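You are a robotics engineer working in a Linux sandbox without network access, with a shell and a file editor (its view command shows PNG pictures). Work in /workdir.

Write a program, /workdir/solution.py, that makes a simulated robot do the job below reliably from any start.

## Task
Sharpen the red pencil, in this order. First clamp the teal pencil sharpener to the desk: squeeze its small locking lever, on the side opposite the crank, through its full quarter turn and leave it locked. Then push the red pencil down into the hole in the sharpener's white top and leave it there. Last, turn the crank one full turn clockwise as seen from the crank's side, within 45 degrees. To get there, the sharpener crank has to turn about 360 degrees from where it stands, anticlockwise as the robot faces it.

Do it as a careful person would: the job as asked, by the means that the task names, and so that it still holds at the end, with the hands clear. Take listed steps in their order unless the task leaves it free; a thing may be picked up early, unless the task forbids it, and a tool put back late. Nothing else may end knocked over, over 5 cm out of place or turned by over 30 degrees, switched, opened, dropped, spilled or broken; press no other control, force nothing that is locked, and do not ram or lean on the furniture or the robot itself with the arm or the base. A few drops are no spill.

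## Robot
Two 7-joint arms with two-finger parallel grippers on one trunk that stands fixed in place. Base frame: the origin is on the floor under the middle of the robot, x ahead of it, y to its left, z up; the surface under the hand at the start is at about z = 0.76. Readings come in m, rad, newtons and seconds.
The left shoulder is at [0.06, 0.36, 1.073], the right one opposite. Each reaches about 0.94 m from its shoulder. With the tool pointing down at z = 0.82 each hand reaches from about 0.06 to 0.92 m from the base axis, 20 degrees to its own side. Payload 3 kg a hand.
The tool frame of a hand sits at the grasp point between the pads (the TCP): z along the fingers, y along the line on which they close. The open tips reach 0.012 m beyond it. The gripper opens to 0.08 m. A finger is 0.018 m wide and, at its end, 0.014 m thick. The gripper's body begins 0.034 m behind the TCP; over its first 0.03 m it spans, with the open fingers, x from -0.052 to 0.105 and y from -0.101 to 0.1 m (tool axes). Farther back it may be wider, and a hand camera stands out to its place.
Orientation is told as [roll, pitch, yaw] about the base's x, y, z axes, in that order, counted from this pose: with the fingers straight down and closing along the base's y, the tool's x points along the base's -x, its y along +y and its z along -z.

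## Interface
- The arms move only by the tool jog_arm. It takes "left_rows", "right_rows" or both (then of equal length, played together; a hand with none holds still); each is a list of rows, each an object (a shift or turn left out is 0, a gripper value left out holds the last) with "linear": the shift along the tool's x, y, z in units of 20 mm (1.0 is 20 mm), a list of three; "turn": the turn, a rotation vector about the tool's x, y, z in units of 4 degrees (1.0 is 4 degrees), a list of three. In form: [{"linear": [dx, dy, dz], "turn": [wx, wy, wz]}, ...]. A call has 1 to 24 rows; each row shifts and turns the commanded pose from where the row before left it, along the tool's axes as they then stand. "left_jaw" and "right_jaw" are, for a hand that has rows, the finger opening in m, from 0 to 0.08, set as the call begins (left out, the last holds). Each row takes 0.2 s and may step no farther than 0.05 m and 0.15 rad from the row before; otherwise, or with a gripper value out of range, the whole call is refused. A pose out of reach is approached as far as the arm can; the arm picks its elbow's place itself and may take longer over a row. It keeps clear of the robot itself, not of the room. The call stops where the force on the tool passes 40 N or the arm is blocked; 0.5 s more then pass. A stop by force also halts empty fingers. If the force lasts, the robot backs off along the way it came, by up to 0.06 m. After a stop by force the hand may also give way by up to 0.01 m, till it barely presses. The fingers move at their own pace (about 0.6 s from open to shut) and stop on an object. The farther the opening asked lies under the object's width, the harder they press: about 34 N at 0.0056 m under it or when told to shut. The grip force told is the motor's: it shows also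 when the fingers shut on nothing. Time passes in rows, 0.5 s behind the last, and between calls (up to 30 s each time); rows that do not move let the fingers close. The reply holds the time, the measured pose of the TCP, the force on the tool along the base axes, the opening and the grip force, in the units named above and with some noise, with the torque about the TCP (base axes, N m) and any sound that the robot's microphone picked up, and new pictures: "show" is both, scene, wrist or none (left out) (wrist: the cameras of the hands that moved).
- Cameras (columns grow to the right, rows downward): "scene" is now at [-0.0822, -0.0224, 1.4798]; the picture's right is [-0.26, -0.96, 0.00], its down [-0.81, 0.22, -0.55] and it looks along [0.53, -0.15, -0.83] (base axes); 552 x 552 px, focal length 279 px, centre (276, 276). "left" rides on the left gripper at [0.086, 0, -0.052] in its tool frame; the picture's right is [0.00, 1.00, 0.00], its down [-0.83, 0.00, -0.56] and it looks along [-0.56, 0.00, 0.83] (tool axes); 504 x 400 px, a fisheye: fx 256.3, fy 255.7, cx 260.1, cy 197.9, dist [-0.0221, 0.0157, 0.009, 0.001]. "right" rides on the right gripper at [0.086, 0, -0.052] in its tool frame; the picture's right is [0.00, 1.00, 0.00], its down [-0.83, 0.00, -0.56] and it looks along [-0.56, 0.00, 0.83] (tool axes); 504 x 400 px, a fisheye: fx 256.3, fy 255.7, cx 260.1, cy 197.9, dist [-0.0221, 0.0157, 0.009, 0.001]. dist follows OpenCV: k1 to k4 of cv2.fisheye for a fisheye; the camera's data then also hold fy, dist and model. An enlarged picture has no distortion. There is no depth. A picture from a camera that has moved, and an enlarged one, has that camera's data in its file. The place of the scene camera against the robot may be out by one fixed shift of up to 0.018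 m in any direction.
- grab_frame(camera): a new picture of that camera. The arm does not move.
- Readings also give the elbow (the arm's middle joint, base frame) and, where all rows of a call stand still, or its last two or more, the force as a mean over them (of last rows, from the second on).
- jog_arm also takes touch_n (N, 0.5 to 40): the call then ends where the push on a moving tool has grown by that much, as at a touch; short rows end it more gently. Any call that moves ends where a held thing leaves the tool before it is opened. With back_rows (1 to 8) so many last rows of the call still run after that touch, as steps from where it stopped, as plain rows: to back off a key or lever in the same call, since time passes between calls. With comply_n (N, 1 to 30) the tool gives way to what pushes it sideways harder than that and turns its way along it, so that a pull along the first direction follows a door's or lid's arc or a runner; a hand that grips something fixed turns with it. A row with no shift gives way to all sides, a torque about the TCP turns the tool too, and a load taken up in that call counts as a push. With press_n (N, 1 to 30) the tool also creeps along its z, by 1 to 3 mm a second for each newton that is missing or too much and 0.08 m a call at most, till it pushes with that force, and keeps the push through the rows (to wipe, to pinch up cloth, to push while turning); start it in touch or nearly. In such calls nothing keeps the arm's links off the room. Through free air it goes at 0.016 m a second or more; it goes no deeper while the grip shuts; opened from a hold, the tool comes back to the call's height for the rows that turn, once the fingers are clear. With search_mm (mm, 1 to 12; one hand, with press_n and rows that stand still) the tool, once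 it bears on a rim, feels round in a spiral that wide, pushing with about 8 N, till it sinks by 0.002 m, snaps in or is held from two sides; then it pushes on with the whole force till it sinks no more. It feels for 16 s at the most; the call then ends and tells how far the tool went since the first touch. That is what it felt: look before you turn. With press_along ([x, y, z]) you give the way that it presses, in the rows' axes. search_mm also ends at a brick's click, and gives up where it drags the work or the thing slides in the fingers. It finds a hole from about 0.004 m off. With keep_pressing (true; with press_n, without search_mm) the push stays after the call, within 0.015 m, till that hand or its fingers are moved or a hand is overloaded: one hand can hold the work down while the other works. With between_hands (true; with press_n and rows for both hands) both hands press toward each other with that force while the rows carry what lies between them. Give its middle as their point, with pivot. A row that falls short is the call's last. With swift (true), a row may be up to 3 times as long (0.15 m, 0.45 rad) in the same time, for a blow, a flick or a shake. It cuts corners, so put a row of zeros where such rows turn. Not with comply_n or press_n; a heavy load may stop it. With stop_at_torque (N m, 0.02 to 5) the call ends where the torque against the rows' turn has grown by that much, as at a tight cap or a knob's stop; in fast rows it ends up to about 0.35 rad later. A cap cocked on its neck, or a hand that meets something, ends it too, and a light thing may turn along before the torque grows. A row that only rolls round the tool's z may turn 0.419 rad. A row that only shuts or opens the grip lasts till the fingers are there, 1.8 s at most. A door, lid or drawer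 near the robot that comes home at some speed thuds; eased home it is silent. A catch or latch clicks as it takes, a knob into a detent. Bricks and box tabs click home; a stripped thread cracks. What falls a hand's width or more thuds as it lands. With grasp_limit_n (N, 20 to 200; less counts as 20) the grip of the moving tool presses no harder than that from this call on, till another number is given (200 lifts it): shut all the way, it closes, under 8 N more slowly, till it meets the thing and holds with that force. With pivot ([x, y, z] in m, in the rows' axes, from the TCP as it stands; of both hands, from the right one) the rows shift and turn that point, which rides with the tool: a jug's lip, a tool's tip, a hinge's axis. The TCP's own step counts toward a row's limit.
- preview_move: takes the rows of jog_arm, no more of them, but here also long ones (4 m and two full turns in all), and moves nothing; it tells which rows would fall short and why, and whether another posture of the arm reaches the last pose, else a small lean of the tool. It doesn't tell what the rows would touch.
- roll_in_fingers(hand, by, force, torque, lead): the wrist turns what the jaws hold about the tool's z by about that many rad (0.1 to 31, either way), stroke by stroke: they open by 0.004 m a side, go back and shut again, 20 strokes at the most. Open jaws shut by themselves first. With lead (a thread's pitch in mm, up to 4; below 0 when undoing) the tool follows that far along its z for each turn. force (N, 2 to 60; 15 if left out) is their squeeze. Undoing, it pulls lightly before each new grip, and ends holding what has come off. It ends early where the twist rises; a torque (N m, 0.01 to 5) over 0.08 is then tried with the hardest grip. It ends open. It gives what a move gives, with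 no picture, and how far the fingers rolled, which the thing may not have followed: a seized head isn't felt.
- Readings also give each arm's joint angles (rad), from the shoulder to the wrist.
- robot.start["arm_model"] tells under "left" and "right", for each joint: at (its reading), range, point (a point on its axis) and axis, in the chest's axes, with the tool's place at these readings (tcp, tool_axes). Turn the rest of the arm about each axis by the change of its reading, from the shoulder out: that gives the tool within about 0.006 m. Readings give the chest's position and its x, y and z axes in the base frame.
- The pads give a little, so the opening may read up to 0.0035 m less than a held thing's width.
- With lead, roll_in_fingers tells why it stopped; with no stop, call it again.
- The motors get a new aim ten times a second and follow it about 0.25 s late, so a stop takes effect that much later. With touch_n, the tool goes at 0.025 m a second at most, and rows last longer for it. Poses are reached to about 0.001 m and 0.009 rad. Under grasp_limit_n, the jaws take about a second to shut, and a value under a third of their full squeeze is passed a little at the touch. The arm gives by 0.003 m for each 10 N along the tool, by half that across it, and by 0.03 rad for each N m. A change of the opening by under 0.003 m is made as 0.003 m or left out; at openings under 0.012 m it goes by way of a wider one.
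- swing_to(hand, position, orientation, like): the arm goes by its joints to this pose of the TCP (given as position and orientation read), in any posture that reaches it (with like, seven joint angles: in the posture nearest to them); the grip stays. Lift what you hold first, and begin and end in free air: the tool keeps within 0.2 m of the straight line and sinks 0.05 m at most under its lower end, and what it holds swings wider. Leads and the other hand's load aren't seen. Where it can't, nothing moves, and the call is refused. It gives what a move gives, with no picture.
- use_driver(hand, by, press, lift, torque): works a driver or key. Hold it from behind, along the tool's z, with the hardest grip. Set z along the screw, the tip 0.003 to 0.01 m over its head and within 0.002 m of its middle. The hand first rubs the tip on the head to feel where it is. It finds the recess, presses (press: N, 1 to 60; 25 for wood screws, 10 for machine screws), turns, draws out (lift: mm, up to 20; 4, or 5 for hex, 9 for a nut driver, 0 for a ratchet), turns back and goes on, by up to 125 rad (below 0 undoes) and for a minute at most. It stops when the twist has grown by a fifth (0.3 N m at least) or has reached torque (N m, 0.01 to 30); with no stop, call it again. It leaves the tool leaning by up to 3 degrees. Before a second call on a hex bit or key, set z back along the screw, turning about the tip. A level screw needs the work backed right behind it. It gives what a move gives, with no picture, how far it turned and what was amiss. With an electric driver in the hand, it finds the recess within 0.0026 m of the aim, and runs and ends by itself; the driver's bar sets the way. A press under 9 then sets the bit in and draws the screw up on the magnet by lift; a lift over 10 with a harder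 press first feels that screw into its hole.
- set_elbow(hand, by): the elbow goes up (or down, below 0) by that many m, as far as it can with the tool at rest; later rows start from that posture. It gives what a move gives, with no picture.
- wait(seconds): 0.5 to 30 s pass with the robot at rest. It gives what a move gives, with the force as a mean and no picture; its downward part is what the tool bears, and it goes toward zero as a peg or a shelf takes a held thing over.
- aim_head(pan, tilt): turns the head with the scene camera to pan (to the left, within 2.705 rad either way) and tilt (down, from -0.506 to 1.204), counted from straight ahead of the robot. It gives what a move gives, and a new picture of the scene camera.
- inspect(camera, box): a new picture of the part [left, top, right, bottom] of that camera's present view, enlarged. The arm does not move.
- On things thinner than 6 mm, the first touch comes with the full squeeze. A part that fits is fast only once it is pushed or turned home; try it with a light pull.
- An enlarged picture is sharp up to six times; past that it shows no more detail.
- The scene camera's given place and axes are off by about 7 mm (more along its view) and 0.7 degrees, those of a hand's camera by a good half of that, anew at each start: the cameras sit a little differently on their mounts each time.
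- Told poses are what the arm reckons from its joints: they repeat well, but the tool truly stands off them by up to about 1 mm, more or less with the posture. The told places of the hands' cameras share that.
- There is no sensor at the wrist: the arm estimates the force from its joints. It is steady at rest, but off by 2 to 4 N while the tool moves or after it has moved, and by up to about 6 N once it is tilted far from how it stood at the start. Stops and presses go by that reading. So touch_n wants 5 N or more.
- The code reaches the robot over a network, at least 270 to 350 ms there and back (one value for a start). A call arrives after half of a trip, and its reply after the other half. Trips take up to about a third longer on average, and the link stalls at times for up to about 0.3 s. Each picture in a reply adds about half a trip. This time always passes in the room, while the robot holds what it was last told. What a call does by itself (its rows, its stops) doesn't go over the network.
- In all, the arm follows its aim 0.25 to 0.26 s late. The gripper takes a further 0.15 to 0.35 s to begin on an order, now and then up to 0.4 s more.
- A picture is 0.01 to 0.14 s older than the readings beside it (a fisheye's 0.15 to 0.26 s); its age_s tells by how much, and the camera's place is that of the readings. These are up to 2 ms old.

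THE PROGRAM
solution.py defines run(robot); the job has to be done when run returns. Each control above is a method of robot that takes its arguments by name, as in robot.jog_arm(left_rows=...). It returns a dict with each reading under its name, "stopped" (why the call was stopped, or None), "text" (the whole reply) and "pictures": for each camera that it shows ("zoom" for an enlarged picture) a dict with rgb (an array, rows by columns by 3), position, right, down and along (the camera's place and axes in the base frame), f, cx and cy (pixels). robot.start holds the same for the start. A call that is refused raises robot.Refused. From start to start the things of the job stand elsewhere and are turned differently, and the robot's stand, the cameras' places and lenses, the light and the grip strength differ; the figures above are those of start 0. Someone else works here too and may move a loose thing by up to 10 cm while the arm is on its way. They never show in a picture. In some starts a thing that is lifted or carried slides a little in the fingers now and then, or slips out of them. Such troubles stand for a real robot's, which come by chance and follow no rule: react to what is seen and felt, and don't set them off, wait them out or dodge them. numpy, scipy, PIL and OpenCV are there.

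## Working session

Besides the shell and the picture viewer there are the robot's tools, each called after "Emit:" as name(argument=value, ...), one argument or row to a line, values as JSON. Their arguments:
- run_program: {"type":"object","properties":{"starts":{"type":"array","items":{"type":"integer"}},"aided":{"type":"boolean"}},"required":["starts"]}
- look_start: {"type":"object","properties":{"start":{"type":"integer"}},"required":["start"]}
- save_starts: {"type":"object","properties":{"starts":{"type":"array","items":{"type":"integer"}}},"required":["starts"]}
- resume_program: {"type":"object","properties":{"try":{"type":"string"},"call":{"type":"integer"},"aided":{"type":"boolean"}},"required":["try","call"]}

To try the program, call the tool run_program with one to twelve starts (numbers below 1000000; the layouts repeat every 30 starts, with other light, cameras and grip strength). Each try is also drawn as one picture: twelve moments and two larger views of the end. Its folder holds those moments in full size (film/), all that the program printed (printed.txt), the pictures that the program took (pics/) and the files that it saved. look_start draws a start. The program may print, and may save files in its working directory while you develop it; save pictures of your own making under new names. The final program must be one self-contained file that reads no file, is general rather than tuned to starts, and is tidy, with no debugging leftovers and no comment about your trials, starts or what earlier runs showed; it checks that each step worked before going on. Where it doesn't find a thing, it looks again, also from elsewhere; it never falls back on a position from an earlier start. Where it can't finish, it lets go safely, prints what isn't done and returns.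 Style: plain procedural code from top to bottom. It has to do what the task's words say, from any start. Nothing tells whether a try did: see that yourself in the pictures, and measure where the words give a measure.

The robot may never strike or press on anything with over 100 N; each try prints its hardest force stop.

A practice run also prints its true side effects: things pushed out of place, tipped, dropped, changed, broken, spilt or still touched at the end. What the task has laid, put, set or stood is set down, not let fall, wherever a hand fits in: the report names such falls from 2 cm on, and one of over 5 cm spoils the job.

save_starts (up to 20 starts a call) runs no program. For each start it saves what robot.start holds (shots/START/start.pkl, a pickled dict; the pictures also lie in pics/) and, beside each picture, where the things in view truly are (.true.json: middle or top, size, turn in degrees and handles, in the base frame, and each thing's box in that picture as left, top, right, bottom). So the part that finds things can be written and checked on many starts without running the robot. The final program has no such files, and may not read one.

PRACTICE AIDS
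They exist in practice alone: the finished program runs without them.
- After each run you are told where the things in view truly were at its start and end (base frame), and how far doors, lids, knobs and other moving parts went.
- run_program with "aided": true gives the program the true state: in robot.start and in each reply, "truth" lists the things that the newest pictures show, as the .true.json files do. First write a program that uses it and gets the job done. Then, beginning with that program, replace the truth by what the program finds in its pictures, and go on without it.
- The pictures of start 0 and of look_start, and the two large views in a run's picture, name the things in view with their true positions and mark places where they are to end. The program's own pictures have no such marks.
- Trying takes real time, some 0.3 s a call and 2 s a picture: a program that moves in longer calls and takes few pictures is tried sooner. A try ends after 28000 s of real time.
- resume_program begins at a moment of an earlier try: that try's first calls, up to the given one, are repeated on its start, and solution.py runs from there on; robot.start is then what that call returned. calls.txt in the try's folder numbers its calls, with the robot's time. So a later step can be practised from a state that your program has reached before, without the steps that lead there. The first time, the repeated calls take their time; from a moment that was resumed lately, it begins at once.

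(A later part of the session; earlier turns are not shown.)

```bash
cd /workdir && cat src/50_look.py
```

```text
# ---------------------------------------------------------------- going to look

def survey(s):
    """Looks over the whole desk with both hands, finds the sharpener and maps the other things."""
    for drawn_back in (0, 0.06, 0.12):
        triples = []
        for hand in SIDE:
            for position, yaw in STATIONS[hand]:
                station = shift(position - drawn_back * X * (yaw == 0)) @ leaning([0], [-22], [yaw])[0]
                triples.append([])
                for corner in shift(np.array([(-0.035, 0), (0, 0.04), (0.035, 0)]) @ CAMERA_AXES[:2]):
                    go(s, hand, [*travel(hand, tool_pose(s, hand), station @ corner, 2), station @ corner], FAST, 0.08)
                    triples[-1].append(shoot(s, hand))
            park(s, hand)
        if spot_sharpener(s, [triple[-1] for triple in triples]):
            map_room(s, [pair for triple in triples for pair in itertools.combinations(triple, 2)])
            return
    raise Upset("the sharpener is not to be seen")


def measure_sharpener(s, loose=True):
    """Measures the sharpener's pose, lever and crank from several sides; searches for it if it is gone."""
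    for _ in range(4):
        s["tag"] = "sharp"  #DBG
        target, pictures = place(s["sharpener"], SHARPENER_MIDDLE), []
        for hand in SIDE:
            for azimuth in (80, 45, 5):
                poses = look_poses(target, -SIDE[hand] * (azimuth + np.array([0, -12, 12, -24])), [45, 35], [0.3, 0.26])
                if look_from(s, hand, poses, 0.03 * np.arange(len(poses))):
                    pictures.append(shoot(s, hand, target))
            park(s, hand)
        if len(pictures) >= 2:
            trial = supposing(s)
            fit_sharpener(trial, pictures, 0.003, 0.04, loose * np.arange(-180, 181, 12))
            fit_sharpener(trial, pictures, 0.0015, 0.015, loose * np.arange(-12, 13, 3), True)
            fit_lever_and_crank(trial, pictures)
            fit_sharpener(trial, pictures, 0.0008, 0.005, loose * np.arange(-3, 4), True)
            qualities = [sighting(trial, picture, 0.003)[0] for picture in pictures]
            measured(trial, qualities)  #DBG
            moved = np.linalg.norm((trial["sharpener"] - s["sharpener"])[:3, 3])
            if moved < 0.03 and min(qualities) > 0.2 and np.median(qualities) > 0.45:
                s.update(trial)
                return
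        s["tag"] = "map"  #DBG
        survey(s)
    raise Upset("the sharpener can't be measured")


def doubt(s, name, pose):
    """Breaks the step off to look for a thing anew, unless that was just done and it was found at this same pose."""
    if apart(s["doubted"], pose) > 0.005:
        s["doubted"] = pose
        raise Upset(f"the {name} is no longer where it was")


def check_sharpener(s, hand):
    """Makes sure, with the camera of a hand that is near it, that the sharpener has not been moved."""
    s["tag"] = "stay"  #DBG
    quality, off = sighting(s, shoot(s, hand), 0.03)
    dbg(s, "stayed", quality, off * 1000)  #DBG
    if quality < 0.15 or np.linalg.norm(off) > 0.008:
        doubt(s, "sharpener", s["sharpener"])


def pencil_seen_closely(s, guess):
    """The pose of the pencil that seems to lie at the guess, from a close look; None if it isn't there."""
    pictures, target = [], guess[:3, 3]
    hand = "left" if target[1] > -0.05 else "right"
    for azimuth in (0, 50, 95, -40):
        poses = look_poses(target, -SIDE[hand] * (azimuth + np.array([0, 15, -15])), [65, 50], [0.26, 0.33])
        if look_from(s, hand, poses, 0.03 * np.arange(len(poses))):
            pictures.append(shoot(s, hand, target, 0.13))
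            pencil, certainty = lying_pencil(pictures, guess)
            dbg(s, "close", hand, azimuth, certainty, pencil_error(s, pencil), dbg_list)  #DBG
            dbg_list.clear()  #DBG
            if certainty > 30:
                break
    park(s, hand)
    return pencil if pictures and certainty > 10 else None


def find_pencil(s):
    """Searches the desk for the red pencil, with the head first and then with the hands."""
    s["tag"] = "find"  #DBG
    wrong = []
    for camera in ("scene", "left", "right") * 2:
        if camera in SIDE:
            position, yaw = STATIONS[camera][-1]
            drawn_back = 0.2 if len(wrong) < 3 else 0
            look_from(s, camera, shift(position - drawn_back * X) @ leaning([0], [-10, 0], [yaw]))
        picture = shoot(s, camera)
        if camera in SIDE:
            park(s, camera)
        strength, guess = red_line(picture, shift((0.55, 0, DESK_Z + PENCIL_RADIUS)), (0.4, 0.6), range(0, 180, 4), wrong)
        dbg(s, "guess", camera, strength, guess[:2, 3] * 1000)  #DBG
        pencil = pencil_seen_closely(s, guess)
        if pencil is not None:
            return pencil
        wrong.append(guess)
    raise Upset("the red pencil is not to be seen")


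def pencil_under(s, hand, pencil):
    """The pose of the pencil as the hand that hovers over it sees it now."""
    s["tag"] = "hover"  #DBG
    seen, _ = lying_pencil([shoot(s, hand)], pencil)
    if seen is not None and seen[:3, 0] @ pencil[:3, 0] < 0:
        seen = seen @ shift((RED_LENGTH - PENCIL_LENGTH) * X) @ turn(np.pi * Z)
    dbg(s, "hover", pencil_error(s, seen), dbg_list)  #DBG
    dbg_list.clear()  #DBG
    if seen is not None and apart(seen, pencil) < 0.02:
        return seen
    doubt(s, "pencil", pencil)
    return pencil


def views_of_hole(s, hand, toward):
    """Pictures of the hole and what is over it: by the head and, if more are asked for, by the given hand.

    They look roughly along the level direction toward.
    """
    s["tag"] = "hole"  #DBG
    target = place(s["sharpener"], HOLE_MOUTH) + 0.03 * Z
    yield shoot(s, "scene", target, 0.19)
    for spread in ((0, -15, 15, -30, 30), (-45, 45, -60, 60)):
        azimuths = np.arctan2(toward[1], toward[0]) / DEG + np.array(spread)
        if look_from(s, hand, look_poses(target, azimuths, [15, 25], [0.3, 0.36])):
            picture = shoot(s, hand, target, 0.19)
            park(s, hand)
            yield picture


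def see_held_pencil(s, hand, held):
    """The pose that the pencil has in the tool's frame while it is held over the hole."""
    tool = tool_pose(s, hand)
    for picture in views_of_hole(s, OTHER[hand], tool[:3, 1] * np.sign(tool[0, 1])):
        seen = pencil_over_hole(s, picture, tool @ held)
        dbg(s, "held", picture["camera"], seen and held_error(s, seen[0]), "model", held_error(s, tool @ held))  #DBG
        if seen and (abs(seen[1] - RED_LENGTH) < 0.008 or apart(seen[0], tool @ held) < 0.008):
            return np.linalg.inv(tool) @ seen[0]
    raise Upset("the pencil in the fingers is not to be seen")


def pencil_stands(s):
    """Whether the pencil stands in the hole, down to its bottom."""
    mouth = place(s["sharpener"], HOLE_MOUTH)
    for picture in views_of_hole(s, "left" if mouth[1] > -0.05 else "right", X):
        way = mouth - picture["position"]
        upright = shift(mouth + (PENCIL_LENGTH / 2 - HOLE_DEPTH) * Z) @ turn(np.arctan2(way[0], -way[1]) * Z) @ turn(90 * DEG * Y)
        seen = pencil_over_hole(s, picture, upright)
        if seen:
            lower_end = place(seen[0], (RED_LENGTH - PENCIL_LENGTH / 2) * X)
            dbg(s, "stands", (lower_end - mouth) * 1000, seen[1], truths(s, "p"))  #DBG
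            if np.linalg.norm(lower_end - mouth) < 0.008 and abs(seen[1] - (PENCIL_LENGTH - HOLE_DEPTH)) < 0.014:
                return True
    return False
```

```bash
cd /workdir && cat src/60_job.py
```

```text
# ---------------------------------------------------------------- clamping the sharpener

def roomy_place(s, home):
    """Where the sharpener should stand for both hands to have room: as it is, or a few centimetres off its home."""
    def cost_at(pose):
        there = supposing(s, sharpener=pose)
        crowded = lack(room_gap(s, place(pose, skin(s["solids"], 0.02))).min(), 0.04, 0.02)
        return lever_choice(there)[0] + crank_choice(there)[0] + crowded

    options = [(cost_at(s["sharpener"]) - 1.5, s["sharpener"])]
    if options[0][0] > 1.5:
        for way, spin in itertools.product((135, 180, 225), (-24, 0, 17)):
            there = shift(0.038 * place(turn(way * DEG * Z), X)) @ home @ turn(spin * DEG * Z)
            options.append((cost_at(there), there))
    dbg(s, "places", np.array([option[0] for option in options]))  #DBG
    return min(options, key=lambda option: option[0])[1]


def come_close(s, hand, costs, routes, jaw):
    """Brings the hand to the end of the best route to the sharpener, looking at it on the way. Gives the tool's pose."""
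    work = arrive(s, hand, costs, routes, jaw)
    for pose in work[1:]:
        check_sharpener(s, hand)
        go(s, hand, [pose], touch_n=10)
    return work[-1]


def move_sharpener(s, goal):
    """Lifts the sharpener just clear of the desk and stands it at the goal."""
    works = hold_works()
    options = []
    for hand in SIDE:
        at_goal = rate(supposing(s, sharpener=goal), hand, goal @ works, fingers(0.08))[0]
        options.append((hand, *best_routes(s, hand, s["sharpener"] @ works, at_goal, fingers(0.08))[:2]))
    hand, costs, routes = min(options, key=lambda option: option[1][0])
    dbg(s, "move", hand, costs[0], describe(s, routes[0, -1]))  #DBG
    grip = come_close(s, hand, costs, routes, 0.08)
    stand(s, hand, 6, jaw=0, grasp_limit_n=200)
    if not holds(s, hand, 2 * CAP[1][0]):
        raise Upset("the fingers missed the sharpener's cap")
    carried = np.linalg.inv(grip) @ s["sharpener"]
    there, lift = goal @ np.linalg.inv(carried), shift(0.004 * Z)
    jog(s, hand, [grip, lift @ grip, lift @ there, there], CREEP)
    s["sharpener"] = level(tool_pose(s, hand) @ carried)
    dbg(s, "moved", s["now"][hand + "_contact_force"], truths(s))  #DBG


def press_lever_home(s, hand, end, unloaded):
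    """Presses on in small steps from the end of the lever's arc. True if the lever's stop is felt at that height."""
    for _ in range(20):
        force, short = s["now"][hand + "_contact_force"][2] - unloaded, tool_pose(s, hand)[2, 3] - end[2, 3]
        dbg(s, "press", force, short * 1000)  #DBG
        if force > (16 if short < 0.0015 else 28) or short < -0.007 or not jog(s, hand, [end, shift(-0.0012 * Z) @ end]):
            break
    return force > 16 and -0.007 < short < 0.002


def push_lever(s):
    """One hand presses the sharpener onto the desk while the other pushes the lever over. True if it felt home."""
    _, pusher, costs, routes = lever_choice(s)
    dbg(s, "lever", _, pusher, costs[0], describe(s, routes[0, -1]))  #DBG
    holder = OTHER[pusher]
    poised = come_close(s, holder, costs, routes, 0)
    costs, routes, _ = lever_routes(s, pusher)
    dbg(s, "push", costs[0], why(s), describe(s, routes[0, -1]), _[0, WAY])  #DBG
    work = arrive(s, pusher, costs, routes, 0)
    check_sharpener(s, pusher)
    go(s, pusher, work[1:2], touch_n=10)
    unloaded = s["now"][pusher + "_contact_force"][2]
    # A pressing arm pushes outward too, so the press leans back from that, and a little against the lever's push.
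    slant = 0.12 * s["sharpener"][:3, 1] - 0.18 * unit(X - 0.4 * SIDE[holder] * Y)
    dbg(s, "free", s["now"][holder + "_contact_force"], s["sharpener"][:2, 1])  #DBG
    if not press(s, holder, slant - Z, 29, 10, keep_pressing=True) or apart(tool_pose(s, holder), poised) > 0.015:
        raise Upset("the fingers did not come to bear on the sharpener's top")
    dbg(s, "holding", apart(tool_pose(s, holder), poised), s["now"][holder + "_contact_force"], truths(s))  #DBG
    s["lever"] = 90 * DEG
    if not jog(s, pusher, work[1:], CREEP):
        raise Upset("the lever's push was stopped")
    dbg(s, "pushed", unloaded, s["now"][pusher + "_contact_force"], (tool_pose(s, pusher) - work[-1])[:3, 3] * 1000, s["now"][holder + "_contact_force"])  #DBG
    home = press_lever_home(s, pusher, work[-1], unloaded)
    dbg(s, "pressed", home, s["now"][pusher + "_contact_force"], (tool_pose(s, pusher) - work[-1])[:3, 3] * 1000, truths(s))  #DBG
    for hand in (pusher, holder):
        go(s, hand, [shift(0.02 * Z) @ tool_pose(s, hand)])
    return home


def gives_way(s):
    """Whether the sharpener yields to a light push from the side, as a loose one does."""
    works = s["sharpener"] @ nudge_works()
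    hand, costs, routes = min([(hand, *best_routes(s, hand, works, carried=fingers(0))[:2]) for hand in SIDE],
                              key=lambda option: option[1][0])
    dbg(s, "nudge", hand, costs[0], describe(s, routes[0, -1]))  #DBG
    work = arrive(s, hand, costs, routes, 0)
    go(s, hand, work[1:], touch_n=10)
    inward = unit(work[2, :3, 3] - work[1, :3, 3])
    unloaded = inward @ s["now"][hand + "_contact_force"]
    for _ in range(14):
        jog(s, hand, [work[2], shift(0.0015 * inward) @ work[2]])
        resistance = unloaded - inward @ s["now"][hand + "_contact_force"]
        dbg(s, "nudged", resistance, (tool_pose(s, hand) - work[2])[:3, 3] @ inward * 1000)  #DBG
        if resistance > 7:
            break
    go(s, hand, work[1:2])
    return resistance <= 7


def clamp(s):
    """Locks the lever. That needs more than one sign, and its stop felt counts twice as much as the sight of it."""
    measure_sharpener(s)
    home, goal, signs = s["sharpener"], None, 0
    for _ in range(8):
        if s["lever"] > 25 * DEG:
            goal = s["sharpener"]
        elif goal is None or apart(goal, s["sharpener"]) > 0.012:
            goal = roomy_place(s, home)
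        felt = attempt(s, push_lever) if apart(goal, s["sharpener"]) <= 0.012 else attempt(s, move_sharpener, goal)
        left_at = s["sharpener"]
        measure_sharpener(s)
        if np.linalg.norm((s["sharpener"] - left_at)[:2, 3]) > 0.012:
            home = s["sharpener"] @ np.linalg.inv(left_at) @ home
        if felt is not None:
            signs += 2 * felt + int(s["lever"] > LOCKED)
        if signs >= 3:
            break
    else:
        raise Upset("the lever would not go over")
    if attempt(s, gives_way):
        raise Upset("the sharpener's foot has not taken hold")


# ---------------------------------------------------------------- the pencil

def pick_pencil(s, pencil):
    """Picks the pencil up. Gives the hand and the pencil's pose in its frame."""
    options = []
    for (held, drawback), hand in itertools.product(pencil_grips(), SIDE):
        if all(option[0] > drawback for option in options):
            costs, routes, _ = pencil_routes(s, hand, pencil, held)
            dbg(s, "pick", hand, held[0, 3], costs[0], why(s), "|", insert_routes(s, hand, held)[0][0], why(s))  #DBG
            onward = min(insert_routes(s, hand, held)[0][0], 4)
            options.append((drawback + costs[0] + onward, hand, held, costs, routes))
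    _, hand, held, costs, routes = min(options, key=lambda option: option[0])
    arrive(s, hand, costs, routes, 0.03)
    grip = pencil_under(s, hand, pencil) @ np.linalg.inv(held)
    go(s, hand, [shift(0.035 * Z) @ grip], MEDIUM)
    grip = pencil_under(s, hand, pencil) @ np.linalg.inv(held)
    jog(s, hand, [tool_pose(s, hand), grip], touch_n=8)
    dbg(s, "down", (tool_pose(s, hand) - grip)[:3, 3] * 1000)  #DBG
    stand(s, hand, 6, jaw=0, grasp_limit_n=200)
    if not holds(s, hand, 2 * PENCIL_RADIUS):
        raise Upset("the fingers missed the pencil")
    go(s, hand, [shift(0.03 * Z) @ grip])
    dbg(s, "picked", grip_width(s, hand))  #DBG
    go(s, hand, [shift(0.13 * Z) @ grip], MEDIUM)
    return hand, held


def push_pencil_in(s, hand, held):
    """Brings the held pencil over the hole and pushes it home. Gives None, or else how it is now held."""
    mouth = place(s["sharpener"], HOLE_MOUTH)
    for _ in range(3):
        costs, routes, _ = insert_routes(s, hand, held)
        dbg(s, "insert", costs[0], why(s), describe(s, routes[0, -1]))  #DBG
        if costs[0] > 4:
            break
        arrive(s, hand, costs, routes)
        for _ in range(4):
            held = see_held_pencil(s, hand, held)
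            pencil = tool_pose(s, hand) @ held
            point, tilt = place(pencil, PENCIL_LENGTH / 2 * X), np.cross(pencil[:3, 0], -Z)
            aim = shift(mouth + 0.01 * Z - point) @ turn(tilt, point) @ tool_pose(s, hand)
            if np.linalg.norm(tilt) > 0.2:
                break
            go(s, hand, [aim])
            if np.linalg.norm(point - mouth - 0.01 * Z) < 0.003:
                jog(s, hand, [tool_pose(s, hand), shift(-(HOLE_DEPTH + 0.02) * Z) @ aim], CREEP, touch_n=10)
                depth = aim[2, 3] - tool_pose(s, hand)[2, 3] - 0.01
                dbg(s, "in", depth, s["now"][hand + "_contact_force"], truths(s, "p"))  #DBG
                if depth > 0.025:
                    press(s, hand, -Z, 12, 6)
                    dbg(s, "in", aim[2, 3] - tool_pose(s, hand)[2, 3] - 0.01, s["now"][hand + "_contact_force"], truths(s, "p"))  #DBG
                    return None
                go(s, hand, [shift(0.02 * Z) @ aim])
    return held


def lay_pencil_down(s, hand, held, pencil):
    """Lowers the held pencil onto the desk, by touch."""
    costs, routes, _ = pencil_routes(s, hand, pencil, held)
    work = arrive(s, hand, costs, routes)
    jog(s, hand, [tool_pose(s, hand), shift(-0.003 * Z) @ work[-1]], touch_n=8)


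def fetch_pencil(s):
    """Finds the pencil, picks it up and pushes it in. If it won't go in, it is laid back where it was."""
    pencil = find_pencil(s)
    s.setdefault("pencil place", pencil)
    hand, held = pick_pencil(s, pencil)
    try:
        held = push_pencil_in(s, hand, held)
    finally:
        if held is not None and holds(s, hand, 2 * PENCIL_RADIUS):
            go(s, hand, [shift(0.04 * Z) @ tool_pose(s, hand)])
            lay_pencil_down(s, hand, held, s["pencil place"])
    s["solids"] = s["solids"] + [STANDING_PENCIL]


def insert_pencil(s):
    bare = s["solids"]
    for _ in range(15):
        attempt(s, fetch_pencil)
        s["solids"] = bare + [STANDING_PENCIL]
        if pencil_stands(s):
            return
        s["solids"] = bare
    raise Upset("the pencil would not go in")


# ---------------------------------------------------------------- the crank

def work_crank(s, goal):
    """Turns the crank on to the goal, stroke by stroke, taking a new hold of the handle for each."""
    _, hand, camera_outside = crank_choice(s)
    count = int(np.ceil(abs(goal - s["crank"]) / STROKE - 0.2))
    sweep = (goal - s["crank"]) / count
    costs, routes, _ = handle_routes(s, hand, sweep, camera_outside)
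    dbg(s, "crank", hand, camera_outside, costs[0], why(s))  #DBG
    go(s, hand, arrive(s, hand, costs, routes, 0.03)[1:2], touch_n=10)
    for _ in range(count):
        cost, stroke = next_stroke(s, hand, sweep, camera_outside)
        if cost > TOO_RISKY:
            raise Upset(f"the {hand} arm has too little room at the crank")
        go(s, hand, stroke[:1], MEDIUM)
        stand(s, hand, 6, jaw=0, grasp_limit_n=20)
        dbg_list.append(grip_width(s, hand))  #DBG
        if not (holds(s, hand, 2 * HANDLE[1][1]) and jog(s, hand, stroke, CREEP) and holds(s, hand, 2 * HANDLE[1][1])):
            raise Upset("the fingers lost the crank's handle")
        dbg(s, "stroke", describe(s, stroke[0]), cost, why(s), dbg_list.pop(), grip_width(s, hand), s["now"][hand + "_contact_force"], truths(s))  #DBG
        stand(s, hand, 3, jaw=0.03)
        s["crank"] += sweep
    go(s, hand, [clear_of_handle(s) @ tool_pose(s, hand)])


def turn_crank(s):
    goal = s["crank"] + 2 * np.pi
    s["solids"] = HOUSING + [STANDING_PENCIL]
    for _ in range(5):
        attempt(s, work_crank, goal)
        measure_sharpener(s, loose=False)
        if abs(goal - s["crank"]) < 20 * DEG:
            return
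    raise Upset(f"the crank is {(goal - s['crank']) / DEG:.0f} degrees short of its turn")


def run(robot):
    s = {"robot": robot, "now": dict(robot.start), "arms": robot.start["arm_model"], "last": "left",
         "chest": shift(robot.start["chest position"]), "lenses": dict(robot.start["pictures"]),
         "offsets": {camera: np.zeros(3) for camera in ("scene", *SIDE)}, "room": np.ones(MAP_SHAPE, np.float32),
         "sharpener": shift(-Z), "solids": HOUSING + [WEB, HANDLE, TAB], "lever": 0.0, "crank": 0.0, "doubted": shift(-Z)}
    s["chest"][:3, :3] = np.transpose(robot.start["chest axes"])
    s["tag"] = "map"  #DBG
    steps = [("clamping the sharpener", clamp), ("putting the pencil in", insert_pencil), ("turning the crank", turn_crank)]
    try:
        for hand in SIDE:
            go(s, hand, [shift(PARK[hand]) @ FINGERS_DOWN], FAST)
        s["lenses"].update(call(s, "aim_head", pan=0, tilt=0.9)["pictures"])
        survey(s)
        while steps:
            steps[0][1](s)
            steps.pop(0)
        if s["lever"] > LOCKED and pencil_stands(s):
            print("Done: the sharpener is clamped, the pencil is in and the crank has made its turn.")
        else:
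            print("Not done: the lever or the pencil has not stayed in place.")
    except Upset as problem:
        print(f"Not done: {', '.join(name for name, _ in steps)} ({problem}).")
        with contextlib.suppress(Upset):
            withdraw(s)
```

```bash
cd /workdir && cat src/20_plan.py
```

```text
# ---------------------------------------------------------------- choosing arm poses

def joints_of(s, hand):
    return np.array(s["now"][hand + "_joint angles"])


def arm_chain(s, hand, joints):
    """The joints' points and axes and the tool's pose at these joint angles."""
    model = s["arms"][hand]
    frame = s["chest"] @ shift(np.zeros(joints.shape[:-1] + (3,)))
    points, axes = [], []
    for k, (point, axis) in enumerate(zip(model["point"], model["axis"])):
        points.append(place(frame, point))
        axes.append(frame[..., :3, :3] @ axis)
        frame = frame @ turn(np.multiply.outer(joints[..., k] - model["at"][k], axis), point)
    tool = shift(model["tcp"])
    tool[:3, :3] = np.transpose(model["tool_axes"])
    return np.stack(points, -2), np.stack(axes, -2), frame @ tool


def arm_body(s, hand, joints):
    """The tool's pose, and the middles of balls of BALL radius that cover the arm from elbow to flange."""
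    points, axes, tool = arm_chain(s, hand, joints)
    elbow, wrist = points[..., 3, :], points[..., 4, :]
    plate = -SIDE[hand] * 0.07 * axes[..., 5, :]
    balls = [place(tool, (0, 0, -0.17)), place(tool, (0, 0, -0.215)), wrist, wrist + plate]
    balls += [wrist + (elbow - wrist) * part + plate * bulge
              for part, bulge in ((0.25, 1), (0.5, 0.7), (0.5, 0), (0.75, 0), (1, 0.8), (1, -0.8))]
    return tool, np.stack(balls, -2)


def travel(hand, start, goals, steps):
    """Paths to the goals on which the wrist goes straight and the hand spins the way its last joint allows."""
    def split(pose):
        lean = pose @ FINGERS_DOWN
        spin = np.arctan2(lean[..., 1, 0] - lean[..., 0, 1], lean[..., 0, 0] + lean[..., 1, 1])
        spin = SIDE[hand] * ((SIDE[hand] * spin + 260 * DEG) % (2 * np.pi) - 260 * DEG)
        spin = np.multiply.outer(spin, Z)
        return np.concatenate([place(pose, WRIST_AT), rotvec_of(lean @ turn(-spin)), spin], -1)[..., None, :]

    mix = split(start) + (split(goals) - split(start)) * (np.arange(1, steps + 1) / steps)[:, None]
    return shift(mix[..., :3]) @ turn(mix[..., 3:6]) @ turn(mix[..., 6:]) @ FINGERS_DOWN @ shift(-WRIST_AT)


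def follow(s, hand, paths):
    """Joint angles along each path, elbow up, coming from the present ones; and how far each pose is missed."""
    low, high = np.transpose(s["arms"][hand]["range"])
    joints = np.tile(joints_of(s, hand), (len(paths), 1))
    lead_in = travel(hand, arm_chain(s, hand, joints[0])[2], paths[:, 0], 4)
    angles, misses = [], []
    for goal in np.swapaxes(np.concatenate([lead_in, paths], 1), 0, 1):
        for _ in range(4):
            points, axes, tool = arm_chain(s, hand, joints)
            error = np.concatenate([goal[:, :3, 3] - tool[:, :3, 3], 0.2 * rotvec_of(goal @ np.linalg.inv(tool))], 1)
            jac = np.concatenate([np.cross(axes, tool[:, None, :3, 3] - points), 0.2 * axes], 2)
            drift = -0.3 * joints * (np.arange(7) == 2)
            pull = np.linalg.solve(np.swapaxes(jac, 1, 2) @ jac + 1e-4 * np.eye(6),
                                   (error - np.einsum("nj,njk->nk", drift, jac))[..., None])
            joints = np.clip(joints + np.clip((jac @ pull)[..., 0] + drift, -0.4, 0.4), low, high)
        angles.append(joints)
        misses.append(np.linalg.norm(error, axis=1))
    return np.stack(angles[4:], 1), np.stack(misses[4:], 1)


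def lack(value, wanted, least):
    """0 where the value is as wanted, 1 where it is down to the least that will do."""
    return (np.maximum(wanted - value, 0) / (wanted - least)) ** 2


def arms_cost(tool, balls, other_tool, other_balls):
    """The cost of two arms coming near each other, given their tools' poses and their balls."""
    solids = HAND + [((0, 0, -0.011), (0.011, 0.03, 0.023), None)]
    gaps = [distance_to(solids, place(np.linalg.inv(other_tool) @ tool, skin(solids, 0.05))) + 0.015,
            distance_to(solids, place(np.linalg.inv(other_tool), balls)) - BALL,
            distance_to(solids, place(np.linalg.inv(tool), other_balls)) - BALL,
            np.linalg.norm(balls[..., None, :] - other_balls[..., None, :, :], axis=-1).min(-1) - 2 * BALL]
    return lack(np.min([gap.min(-1) for gap in gaps], axis=0), 0.055, 0.025)


def room_gap(s, points):
    """How far the points are from the things that were mapped on the desk."""
    cells = np.clip(((points - MAP_CORNER) / MAP_CELL).astype(int), 0, np.array(MAP_SHAPE) - 1)
    return s["room"][cells[..., 0], cells[..., 1], cells[..., 2]]


def rate(s, hand, paths, carried=()):
    """The cost of each path, under about 1 where it is safe, and the joint angles along it.

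    It counts reach, joint limits, the sharpener, the desk, the other things on it and the other arm.
    """
    joints, miss = follow(s, hand, paths)
    low, high = np.transpose(s["arms"][hand]["range"])
    shell = skin(HAND + list(carried), 0.016)
    inward = np.linalg.inv(s["sharpener"])
    other = arm_body(s, OTHER[hand], joints_of(s, OTHER[hand]))
    worst = 0
    for step in range(paths.shape[1]):
        tools, angles = paths[:, step], joints[:, step]
        points, balls = place(tools, shell), arm_body(s, hand, angles)[1]
        worst = np.maximum(worst, [
            lack(-miss[:, step], -0.001, -0.004),
            lack(np.minimum(angles - low, high - angles).min(-1), 0.45, 0.08),
            lack(angles[:, 3], 1.2, 0.6),
            lack(distance_to(s["solids"], place(inward @ tools, shell)).min(-1), 0.012, 0.004),
            lack(distance_to(s["solids"], place(inward, balls)).min(-1) - BALL, 0.03, 0.005),
            lack(points[..., 2].min(-1) - DESK_Z, 0.03, 0.012),
            lack(balls[..., 2].min(-1) - BALL - DESK_Z, 0.13, 0.06),
            arms_cost(tools, balls, *other),
            lack(room_gap(s, points).min(-1), 0.04, 0.015),
            lack(room_gap(s, balls).min(-1) - BALL, 0.07, 0.03)])
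    s["costs"] = worst  #DBG
    return worst.sum(0), joints


def best_routes(s, hand, works, bias=0, carried=(), keep=12):
    """The cheapest of these series of poses, each with a way to it from where the hand is.

    Gives their costs, their poses and the joint angles along them, the cheapest first.
    """
    bias = np.zeros(len(works)) + bias
    best = np.argsort(rate(s, hand, works, carried)[0] + bias)[:keep]
    start = arm_chain(s, hand, joints_of(s, hand))[2]
    paths = []
    for offset in DETOURS * (1, SIDE[hand], 1):
        way = [shift(offset * part) @ works[best, :1] for part in (2 / 3, 1 / 3)]
        paths.append(np.concatenate([travel(hand, start, shift(offset) @ works[best, 0], WAY - 2), *way, works[best]], 1))
    paths = np.concatenate(paths)
    cost, joints = rate(s, hand, paths, carried)
    cost = cost + np.tile(bias[best], 4) + np.repeat([0, 0.05, 0.1, 0.05], len(best))
    order = cost.reshape(4, -1).argmin(0) * len(best) + np.arange(len(best))
    order = order[np.argsort(cost[order])]
    s["costs"] = s["costs"][:, order]  #DBG
    return cost[order], paths[order], joints[order]


def supposing(s, hand=None, joints=None, **changes):
    """A copy of the state in which an arm stands elsewhere or something else is changed."""
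    now = dict(s["now"], **({hand + "_joint angles": joints} if hand else {}))
    return dict(s, now=now, **changes)


def leaning(roll, pitch, yaw):
    """Tool poses for all mixes of these degrees: fingers down, pitched, spun, then rolled about x."""
    roll, pitch, yaw = np.transpose(list(itertools.product(roll, pitch, yaw)))[..., None] * DEG
    return turn(roll * X) @ turn(yaw * Z) @ turn(pitch * Y) @ FINGERS_DOWN


def hold_works():
    """In the sharpener's frame: ways to take it by its cap, from poised to round the cap."""
    grips = shift((0, 0, 0.101)) @ leaning([0], [-60, -45, -30, -15, 15, 30], range(0, 360, 20))
    return np.stack([grips @ shift(-back * Z) for back in (0.06, 0.03, 0)], 1)


def press_works():
    """In the sharpener's frame: ways to bring shut fingertips down to just over its top."""
    tools = leaning([0], [-60, -45, -30, -15, 15, 30], range(0, 360, 20))
    tools = tools @ shift(np.outer(np.sign(tools[:, 2, 0]), 0.009 * X) - FINGER_END)
    return np.stack([shift(HOLE_MOUTH + height * Z) @ tools for height in (0.05, 0.025, 0.003)], 1)


def nudge_works():
    """In the sharpener's frame: ways to bring shut fingertips down beside its cap and up close to it."""
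    tools = leaning([0], [-30, -45], range(0, 360, 20)) @ shift(0.009 * X - FINGER_END)
    inward = unit(tools[:, :3, 2] * (1, 1, 0))
    return np.stack([shift((CAP[0][2] + height) * Z - (CAP[1][0] + gap) * inward) @ tools
                     for gap, height in ((0.02, 0.04), (0.02, 0), (0.005, 0))], 1)


def lever_work(tool):
    """In the sharpener's frame: shut fingers come down beside the lever's tab and push it over."""
    tool = tool @ shift(-FINGER_END)
    points = place(tool, skin(fingers(0)[::2], 0.002))
    outward = min(-0.002, 0.012 - points[:, 0].max())
    poses = []
    for angle in np.linspace(0, 90, 7) * DEG:
        local = place(turn(-angle * X), points) + outward * X
        reach = -local[(np.abs(local[:, 0]) < 0.008) & (np.abs(local[:, 2]) < 0.008), 1].min()
        poses.append(shift(LEVER_HUB + place(turn(angle * X), (outward, 0.003 + reach, LEVER_ARM))) @ tool)
    beside = shift(0.008 * Y) @ poses[0]
    return np.array([shift(0.03 * Z - 0.015 * X) @ beside, beside] + poses)


@functools.cache
def lever_works():
    tools = np.concatenate([leaning([-20, 0, 20], [-24, -32, -40, -50], range(-60, 61, 15)),
                            leaning([-20, 0, 20], [32, 42, 52], range(135, 226, 15))])
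    works = np.array([lever_work(tool) for tool in tools])
    return works[distance_to(HOUSING, place(works, skin(HAND + fingers(0), 0.008))).min(axis=(1, 2)) > 0.004]


def lever_routes(s, hand):
    works = lever_works()
    return best_routes(s, hand, s["sharpener"] @ works, 0.5 * np.abs(works[:, 0, 1, 2]))


def lever_choice(s):
    """The cheapest way to press the sharpener down with one hand and push its lever with the other.

    Gives the cost, the pushing hand, and the holding hand's costs and routes.
    """
    options = []
    for hand in SIDE:
        push_costs, _, push_joints = lever_routes(s, hand)
        hold_costs, hold_routes, hold_joints = best_routes(s, OTHER[hand], s["sharpener"] @ press_works(), keep=40)
        pusher = arm_body(s, hand, push_joints[:, None, WAY - 3::5])
        holder = arm_body(s, OTHER[hand], hold_joints[None, :, -1:])
        costs = push_costs[:, None] + hold_costs + arms_cost(*pusher, *holder).max(-1)
        order = np.argsort(costs.min(0))
        options.append((costs.min(), hand, hold_costs[order], hold_routes[order]))
    return min(options, key=lambda option: option[0])


def stroke_works(angle, sweep, camera_outside):
    """In the sharpener's frame: ways to hold the crank's handle at this angle and go on with it by sweep.

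    The handle doesn't spin, so the hand turns along as far as the handle would else roll out of the fingers.
    """
    rolls = range(-60, 61, 15)
    tools = leaning(rolls, range(30, 61, 10), [0]) if camera_outside else leaning(rolls, range(-38, 5, 7), [180])
    twist = sweep * abs(np.sin(angle + sweep / 2))
    return np.stack([shift(place(turn(-(angle + sweep * part) * X, CRANK_HUB), CRANK_HUB + (0.01, 0, CRANK_ARM)))
                     @ turn(twist * (0.5 - part) * X) @ tools @ shift(-0.003 * Z) for part in (0, 1 / 3, 2 / 3, 1)], 1)


def crank_choice(s):
    """The hand, and the way round that it is held, for which the worst stroke of the crank is cheapest."""
    s = supposing(s, solids=HOUSING + [STANDING_PENCIL])
    options = []
    for hand, camera_outside in itertools.product(SIDE, (False, True)):
        works = np.concatenate([stroke_works(k * STROKE, STROKE, camera_outside) for k in (0, 2, 4, 5, 6, 7, 9)])
        costs = rate(s, hand, s["sharpener"] @ works[:, ::3])[0].reshape(7, -1)
        options.append((costs.min(1).max(), hand, camera_outside))
    return min(options)


def clear_of_handle(s):
    """The shift that takes open fingers off the crank's handle."""
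    return shift(s["sharpener"][:3, :3] @ (0.02, 0, 0.03))


def handle_routes(s, hand, sweep, camera_outside):
    """Ways to the crank's handle for a first stroke."""
    works = s["sharpener"] @ stroke_works(s["crank"], sweep, camera_outside)
    return best_routes(s, hand, np.concatenate([clear_of_handle(s) @ works[:, :1], works], 1))


def next_stroke(s, hand, sweep, camera_outside):
    """The cheapest stroke from where the crank stands, with no more change of hold than is worth while."""
    works = s["sharpener"] @ stroke_works(s["crank"], sweep, camera_outside)
    change = np.linalg.norm(rotvec_of(np.linalg.inv(tool_pose(s, hand)) @ works[:, 0]), axis=1)
    costs = rate(s, hand, works)[0] + 0.3 * change + 10 * (change > 65 * DEG)
    s["costs"] = s["costs"][:, np.argsort(costs)]  #DBG
    return costs.min(), works[costs.argmin()]


def pencil_solids(held):
    """Small boxes along a pencil that has the given pose in the tool's frame."""
    middles = place(held, np.outer(np.linspace(-0.5, 0.5, 9) * PENCIL_LENGTH, X))
    return [(middle, (PENCIL_RADIUS,) * 3, None) for middle in middles]


def pencil_grips():
    """Poses of the pencil in the tool's frame, x toward its point; and what speaks against each."""
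    for back, facing in itertools.product((0.04, 0.025, 0.058, 0.01, -0.02, -0.05), (-1, 1)):
        held = shift((facing * back, 0, PENCIL_DEPTH)) @ FINGERS_DOWN @ turn(np.pi * (facing > 0) * Z)
        yield held, 30 * abs(back - 0.04)


def pencil_routes(s, hand, pencil, held):
    """Ways down to a place on the desk where the pencil lies or is to lie."""
    grip = pencil @ np.linalg.inv(held)
    tips = place(np.linalg.inv(s["sharpener"]) @ grip, skin(fingers(0.03), 0.01))
    works = np.array([[shift(height * Z) @ grip for height in (0.1, 0.03, 0)]])
    return best_routes(s, hand, works, lack(distance_to(s["solids"], tips).min(), 0.008, 0.003))


def insert_routes(s, hand, held):
    """Ways to bring the pencil upright over the hole, side on to the head, from where it can be pushed in."""
    upright = turn(np.outer(np.arange(0, 360, 10) * DEG, Z)) @ turn(90 * DEG * Y) @ np.linalg.inv(held)
    over = shift(place(s["sharpener"], HOLE_MOUTH) + (PENCIL_LENGTH / 2 + HOVER) * Z) @ upright[:, None]
    pushed_in = rate(s, hand, shift(-(HOVER + HOLE_DEPTH) * Z) @ over, fingers(0.03))[0]
    return best_routes(s, hand, over, pushed_in + lack(np.abs(upright[:, 0, 1]), 0.9, 0.5), pencil_solids(held))
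```

```bash
cd /workdir && cat src/30_move.py src/40_see.py src/44_map.py src/80_dbg.py
```

```text
# ---------------------------------------------------------------- moving

def call(s, control, **arguments):
    try:
        reply = getattr(s["robot"], control)(**arguments)
    except s["robot"].Refused as refusal:
        raise Upset(f"{control} was refused: {refusal}") from refusal
    sounds(s, reply)  #DBG
    s["now"] = {**s["now"], **reply}
    return reply


def tool_pose(s, hand):
    pose = shift(s["now"][hand + "_position"])
    pose[:3, :3] = Rotation.from_euler("xyz", s["now"][hand + "_orientation"]).as_matrix()
    return pose @ FINGERS_DOWN


def grip_width(s, hand):
    return s["now"][hand + "_grip_width"]


def jog(s, hand, path, pace=SLOW, jaw=None, **options):
    """Plays the path, whose first pose stands for the hand's present aim. False if the arm was stopped."""
    rows = []
    for start, end in zip(path[:-1], path[1:]):
        step = np.linalg.inv(start) @ end
        count = 1 + int(max(np.linalg.norm(step[:3, 3]) / pace[0], np.linalg.norm(rotvec_of(step)) / pace[1]))
        for k in range(count):
            row = np.linalg.inv(between(start, end, k / count)) @ between(start, end, (k + 1) / count)
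            rows.append({"linear": (row[:3, 3] / 0.02).tolist(), "turn": (rotvec_of(row) / (4 * DEG)).tolist()})
    if jaw is not None:
        options[hand + "_jaw"] = jaw
    for first in range(0, len(rows), 24):
        if call(s, "jog_arm", **{hand + "_rows": rows[first:first + 24]}, **options)["stopped"]:
            dbg(s, "stopped", hand, s["now"]["stopped"], s["now"][hand + "_contact_force"])  #DBG
            return False
    return True


def go(s, hand, poses, pace=SLOW, jaw=None, **options):
    """Takes the hand through these poses in free air."""
    if not jog(s, hand, [tool_pose(s, hand), *poses], pace, jaw, **options):
        raise Upset(f"the {hand} arm was stopped on its way: {s['now']['stopped']}")


def stand(s, hand, rows, jaw=None, **options):
    """Rows without motion, to work the fingers or to press."""
    return jog(s, hand, [np.eye(4)] * (rows + 1), jaw=jaw, **options)


def press(s, hand, way, force, rows, **options):
    """Presses with this force along a way that is given in the base frame."""
    return stand(s, hand, rows, press_n=force, press_along=(unit(way) @ tool_pose(s, hand)[:3, :3]).tolist(), **options)


def holds(s, hand, width):
    """Whether the fingers are pressing on something of about this width."""
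    return s["now"][hand + "_grasp_force"] > 5 and abs(grip_width(s, hand) + 0.002 - width) < 0.002 + 0.1 * width


def park(s, hand):
    """Takes the hand from free air to its resting place by the safest of a few ways, and puts the elbow back up."""
    tool, rest = tool_pose(s, hand), shift(PARK[hand]) @ FINGERS_DOWN
    paths = np.array([travel(hand, tool, rest, 10)] + [
        [shift(offset / 2) @ tool, shift(offset) @ tool, *travel(hand, shift(offset) @ tool, rest, 8)]
        for offset in DETOURS * (1, SIDE[hand], 1)])
    costs = rate(s, hand, paths, fingers(grip_width(s, hand)))[0] + 0.05 * np.arange(len(paths))
    dbg(s, "park", hand, costs)  #DBG
    go(s, hand, paths[costs.argmin()], FAST)
    if abs(joints_of(s, hand)[2]) > 0.35:
        like = follow(s, hand, np.array([[rest] * 3]))[0][0, -1]
        dbg(s, "swing", hand, joints_of(s, hand), like)  #DBG
        with contextlib.suppress(Upset):
            call(s, "swing_to", hand=hand, position=list(PARK[hand]), orientation=[0, 0, 0], like=like.tolist())


def arrive(s, hand, costs, routes, jaw=None):
    """Goes along the best route's way and on to the first pose of its work. Gives the poses of that work."""
    if costs[0] > TOO_RISKY:
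        raise Upset(f"the {hand} arm has too little room")
    s["last"] = hand
    go(s, hand, routes[0, :WAY - 2], FAST, jaw)
    go(s, hand, routes[0, WAY - 2:WAY + 1], MEDIUM)
    dbg(s, "arrived", hand, joints_of(s, hand), (tool_pose(s, hand) - routes[0, WAY])[:3, 3] * 1000)  #DBG
    return routes[0, WAY:]


def let_go(s, hand):
    """Opens the fingers, if they hold something."""
    if s["now"][hand + "_grasp_force"] > 5 and grip_width(s, hand) > 0.003:
        stand(s, hand, 5, jaw=min(grip_width(s, hand) + 0.024, 0.08))


def withdraw(s):
    """Lets go, draws the fingers back along their length and brings both hands to rest, the last to come first."""
    hands = s["last"], OTHER[s["last"]]
    for hand in hands:
        let_go(s, hand)
    for hand, _ in itertools.product(hands, range(3)):
        if np.linalg.norm(tool_pose(s, hand)[:3, 3] - PARK[hand]) > 0.02:
            with contextlib.suppress(Upset):
                jog(s, hand, [np.eye(4), shift(-0.06 * Z)])
                park(s, hand)


def attempt(s, step, *arguments):
    """Runs a step and brings the hands to rest, however it ends. Gives what the step gives, None after a setback."""
    try:
        result = step(s, *arguments)
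    except Upset as problem:
        print("Setback:", problem)
        dbg(s, "SETBACK", problem)  #DBG
        result = None
    withdraw(s)
    return result


# ---------------------------------------------------------------- pictures

def project(picture, points):
    """The pixels at which the picture shows these points."""
    x, y, z = [(points - picture["position"]) @ picture[axis] for axis in ("right", "down", "along")]
    if "dist" in picture:
        radius = np.hypot(x, y) + 1e-9
        angle = np.arctan2(radius, z)
        scale = angle * np.polyval([*picture["dist"][::-1], 1], angle ** 2) / radius
    else:
        scale = 1 / np.maximum(z, 1e-6)
    return np.stack([picture["f"] * scale * x + picture["cx"], picture.get("fy", picture["f"]) * scale * y + picture["cy"]], -1)


def sample(picture, grid):
    """The picture's colours at a grid of points, NaN where it doesn't show them."""
    pixels = (project(picture, grid) - 0.5).astype(np.float32)
    return cv2.remap(picture["rgb"].astype(np.float32), pixels, None, cv2.INTER_LINEAR, borderValue=(np.nan,) * 3)


def plane_grid(middle, right, down, columns, rows):
    return middle + (np.arange(columns) - (columns - 1) / 2)[:, None] * right + (
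        np.arange(rows) - (rows - 1) / 2)[:, None, None] * down


def shoot(s, camera, target=None, reach=0.11):
    """A new picture of a camera, enlarged round the target if one is given."""
    if target is None:
        picture = call(s, "grab_frame", camera=camera)["pictures"][camera]
    else:
        lens = dict(s["lenses"][camera])
        if camera in SIDE:
            tool = tool_pose(s, camera)
            lens.update(zip(("right", "down", "along"), CAMERA_AXES @ tool[:3, :3].T), position=place(tool, CAMERA_AT))
        middle = project(lens, target)
        half = lens["f"] * reach / np.linalg.norm(target - lens["position"])
        box = np.clip([middle - half, middle + half], 0, lens["rgb"].shape[1::-1]).round().astype(int)
        picture = call(s, "inspect", camera=camera, box=box.ravel().tolist())["pictures"]["zoom"]
    picture = dict(picture, camera=camera, told=picture["position"], turned=np.eye(3),
                   arms={hand: (tool_pose(s, hand), arm_body(s, hand, joints_of(s, hand))[1], grip_width(s, hand))
                         for hand in SIDE})
    if camera in SIDE:
        picture["turned"] = tool_pose(s, camera)[:3, :3]
    keep(s, picture)  #DBG
    return corrected(picture, s["offsets"])


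def corrected(picture, offsets):
    """The picture with its camera's place put right by the offset found for that camera's mount."""
    return dict(picture, position=picture["told"] + picture["turned"] @ offsets[picture["camera"]])


def look_poses(target, azimuths, dips, distances):
    """Tool poses from which the hand's camera looks at the target, for all mixes of these values."""
    tools = leaning([0], np.array(dips) - CAMERA_DIP, azimuths)
    return np.concatenate([shift(target) @ tools @ shift(-CAMERA_AT - distance * CAMERA_AXES[2]) for distance in distances])


def look_from(s, hand, poses, bias=0):
    """Takes the hand to the cheapest of these poses. False if none is safe."""
    paths = travel(hand, tool_pose(s, hand), poses, 6)
    costs = rate(s, hand, paths, fingers(0.08))[0] + bias
    if costs.min() > 1.5:
        return False
    s["last"] = hand
    go(s, hand, [*paths[costs.argmin()], poses[costs.argmin()]], FAST, 0.08)
    return True


# ---------------------------------------------------------------- mapping the other things

def stereo(first, second):
    """A depth picture from two pictures taken side by side, and the points that it shows."""
    focal, reach, size = 220, 96, 560
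    base = second["position"] - first["position"]
    right = unit(base)
    down = unit(np.cross(first["along"], right))
    rays = plane_grid(np.cross(right, down), right / focal, down / focal, size + 2 * reach, size)
    views = [unhidden(picture, picture["position"] + rays) for picture in (first, second)]
    matcher = cv2.StereoSGBM_create(0, reach, 5, 600, 2400, 1, 31, 10, 60, 1, cv2.STEREO_SGBM_MODE_SGBM_3WAY)
    disparity = matcher.compute(*[np.nan_to_num(view).astype(np.uint8) for view in views]) / 16
    seen = [ndimage.minimum_filter(np.isfinite(view[..., 0]), 9) for view in views]
    rows, columns = np.indices(disparity.shape)
    good = seen[0] & seen[1][rows, columns - disparity.clip(0).astype(int)] & (disparity > 4)
    over_desk = disparity - focal * np.linalg.norm(base) * rays[..., 2] / (DESK_Z - first["position"][2])
    disparity -= np.median(np.append(over_desk[good & (np.abs(over_desk) < 1.5)], 0))
    depth = focal * np.linalg.norm(base) / np.where(good, disparity, np.nan)
    points = first["position"] + rays[good] * depth[good, None]
    for _, balls, _ in first["arms"].values():
        points = points[spatial.distance.cdist(points, balls).min(1) > 2.5 * BALL]
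    return {"position": first["position"], "right": right, "down": down, "along": np.cross(right, down), "f": focal,
            "cx": size / 2 + reach, "cy": size / 2, "depth": depth.astype(np.float32)}, points.astype(np.float32)


def map_room(s, pairs):
    """Notes for each cell of the map how far it is from the nearest other thing that stands on the desk."""
    views, clouds = zip(*[stereo(*[corrected(picture, s["offsets"]) for picture in pair]) for pair in pairs])
    edges = [corner + MAP_CELL * np.arange(count + 1) for corner, count in zip(MAP_CORNER, MAP_SHAPE)]
    cells = np.argwhere(sum(np.histogramdd(cloud, edges)[0] for cloud in clouds) >= 4)
    points = MAP_CORNER + (cells + 0.5) * MAP_CELL
    hits = passes = 0
    for view in views:
        pixels = project(view, points).T[::-1]
        beyond = ndimage.map_coordinates(view["depth"], pixels - 0.5, order=0, cval=np.nan)
        beyond = beyond - (points - view["position"]) @ view["along"]
        hits, passes = hits + (np.abs(beyond) < 0.012), passes + (beyond > 0.012)
    own = distance_to(HOUSING + [TAB, CRANK_SWEEP, STANDING_PENCIL], place(np.linalg.inv(s["sharpener"]), points)) < 0.025
    free = np.ones(MAP_SHAPE, bool)
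    free[tuple(cells[(hits >= 2) & (hits > passes / 2) & ~own & (points[:, 2] > DESK_Z + 0.025)].T)] = False
    groups, _ = ndimage.label(~free, np.ones((3, 3, 3)))
    free |= np.bincount(groups.ravel())[groups] < 12
    s["room"] = (ndimage.distance_transform_edt(free) * MAP_CELL).astype(np.float32)


np.set_printoptions(precision=2,suppress=True,linewidth=200)
def dbg(s,*a):
    with open('dbg.txt','a') as f: print(f"{s['now']['time_s']:.0f}",*[f'{x:.4g}' if isinstance(x,float) else x for x in a],file=f)
def why(s):
    return ' '.join(f'{n}{c:.1f}' for n,c in zip('miss lim elb shp shpB desk deskB arm room roomB'.split(),s['costs'][:,0]) if c>0.15)
def describe(s,T):
    z=(np.linalg.inv(s['sharpener'])@T)[:3,2]; return f'z{z} yaw{np.degrees(np.arctan2(-T[0,1],T[1,1])):.0f}'
def things(s,name,fresh=True):
    if 'truth' not in s['robot'].start: return []
    if fresh: s['truth']=s['robot'].grab_frame(camera='scene')['truth']
    if fresh is None: s['truth']=s['robot'].start['truth']
    t=s['truth']; t=t['things'] if isinstance(t,dict) else t
    return [x for x in t if x['name']==name]
def red(s,fresh=True):
    return [t for t in things(s,'coloured pencil',fresh) if not(t['yaw']==90 and t['centre'][1]<-0.33 and t['tilt']==0)]
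def truths(s,what=''):
    if what: return [(t['centre'],t['yaw'],t['tilt']) for t in red(s)]
    return [t['now'] for k,n in enumerate(('suction lever','sharpener crank')) for t in things(s,n,k==0)]+[(t['centre'],t['yaw'],t['tilt']) for t in things(s,'pencil sharpener',False)]
def keep(s,picture):
    import pickle
    s['n']=s.get('n',0)+1
    pickle.dump(dict(picture,tag=s.get('tag'),truth=s['now'].get('truth'),time=s['now']['time_s']),open(f"p{s['n']:03d}.pkl",'wb'))
dbg_list=[]
def sounds(s,reply):
    for l in reply['text'].split('\n'):
        if any(w in l.lower() for w in('sound','click','thud','heard')): dbg(s,'SOUND',l)
    if 'left_position' in reply:
        with open('trace.txt','a') as f:
            print(reply['time_s'],*[f"| {np.array(reply[h+'_position'])*1000} {np.degrees(reply[h+'_orientation']).round(1)} F{reply[h+'_contact_force']} T{reply[h+'_ft_torque']} w{reply[h+'_grip_width']} J{reply[h+'_joint angles']}" for h in SIDE],'|',reply['stopped'],file=f)

def measured(s,q):
    t=things(s,'sharpener hole') or things(s,'pencil sharpener',False); e=''
    if t:
        T=shift([*t[0].get('top',t[0].get('centre'))[:2],.76])@turn((t[0]['yaw']-90)*DEG*Z)
        e=np.r_[(s['sharpener']-T)[:2,3]*1000,np.degrees(rotvec_of(np.linalg.inv(T)@s['sharpener'])[2])]
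    dbg(s,'measured',s['sharpener'][:2,3]*1000,'err',e,'lever',s['lever']/DEG,'crank',s['crank']/DEG,'q',np.array(q),truths(s)[:2],np.r_[s['offsets']['left'],s['offsets']['right']]*1000)
def pencil_error(s,P):
    if P is None: return None
    t=red(s)
    if not t: return P[:2,3]*1000
    T=shift([*t[0]['centre'][:2],.764])@turn(t[0]['yaw']*DEG*Z); D=np.linalg.inv(T)@P
    return np.r_[D[:2,3]*1000,np.degrees(rotvec_of(D)[2])]
def held_error(s,P):
    t=red(s); tilt=np.degrees(np.arccos(np.clip(-P[2,0],-1,1)))
    if not t: return np.r_[P[:3,3]*1000,tilt]
    return np.r_[(P[:3,3]-t[0]['centre'])*1000,tilt,90-t[0]['tilt']]
```

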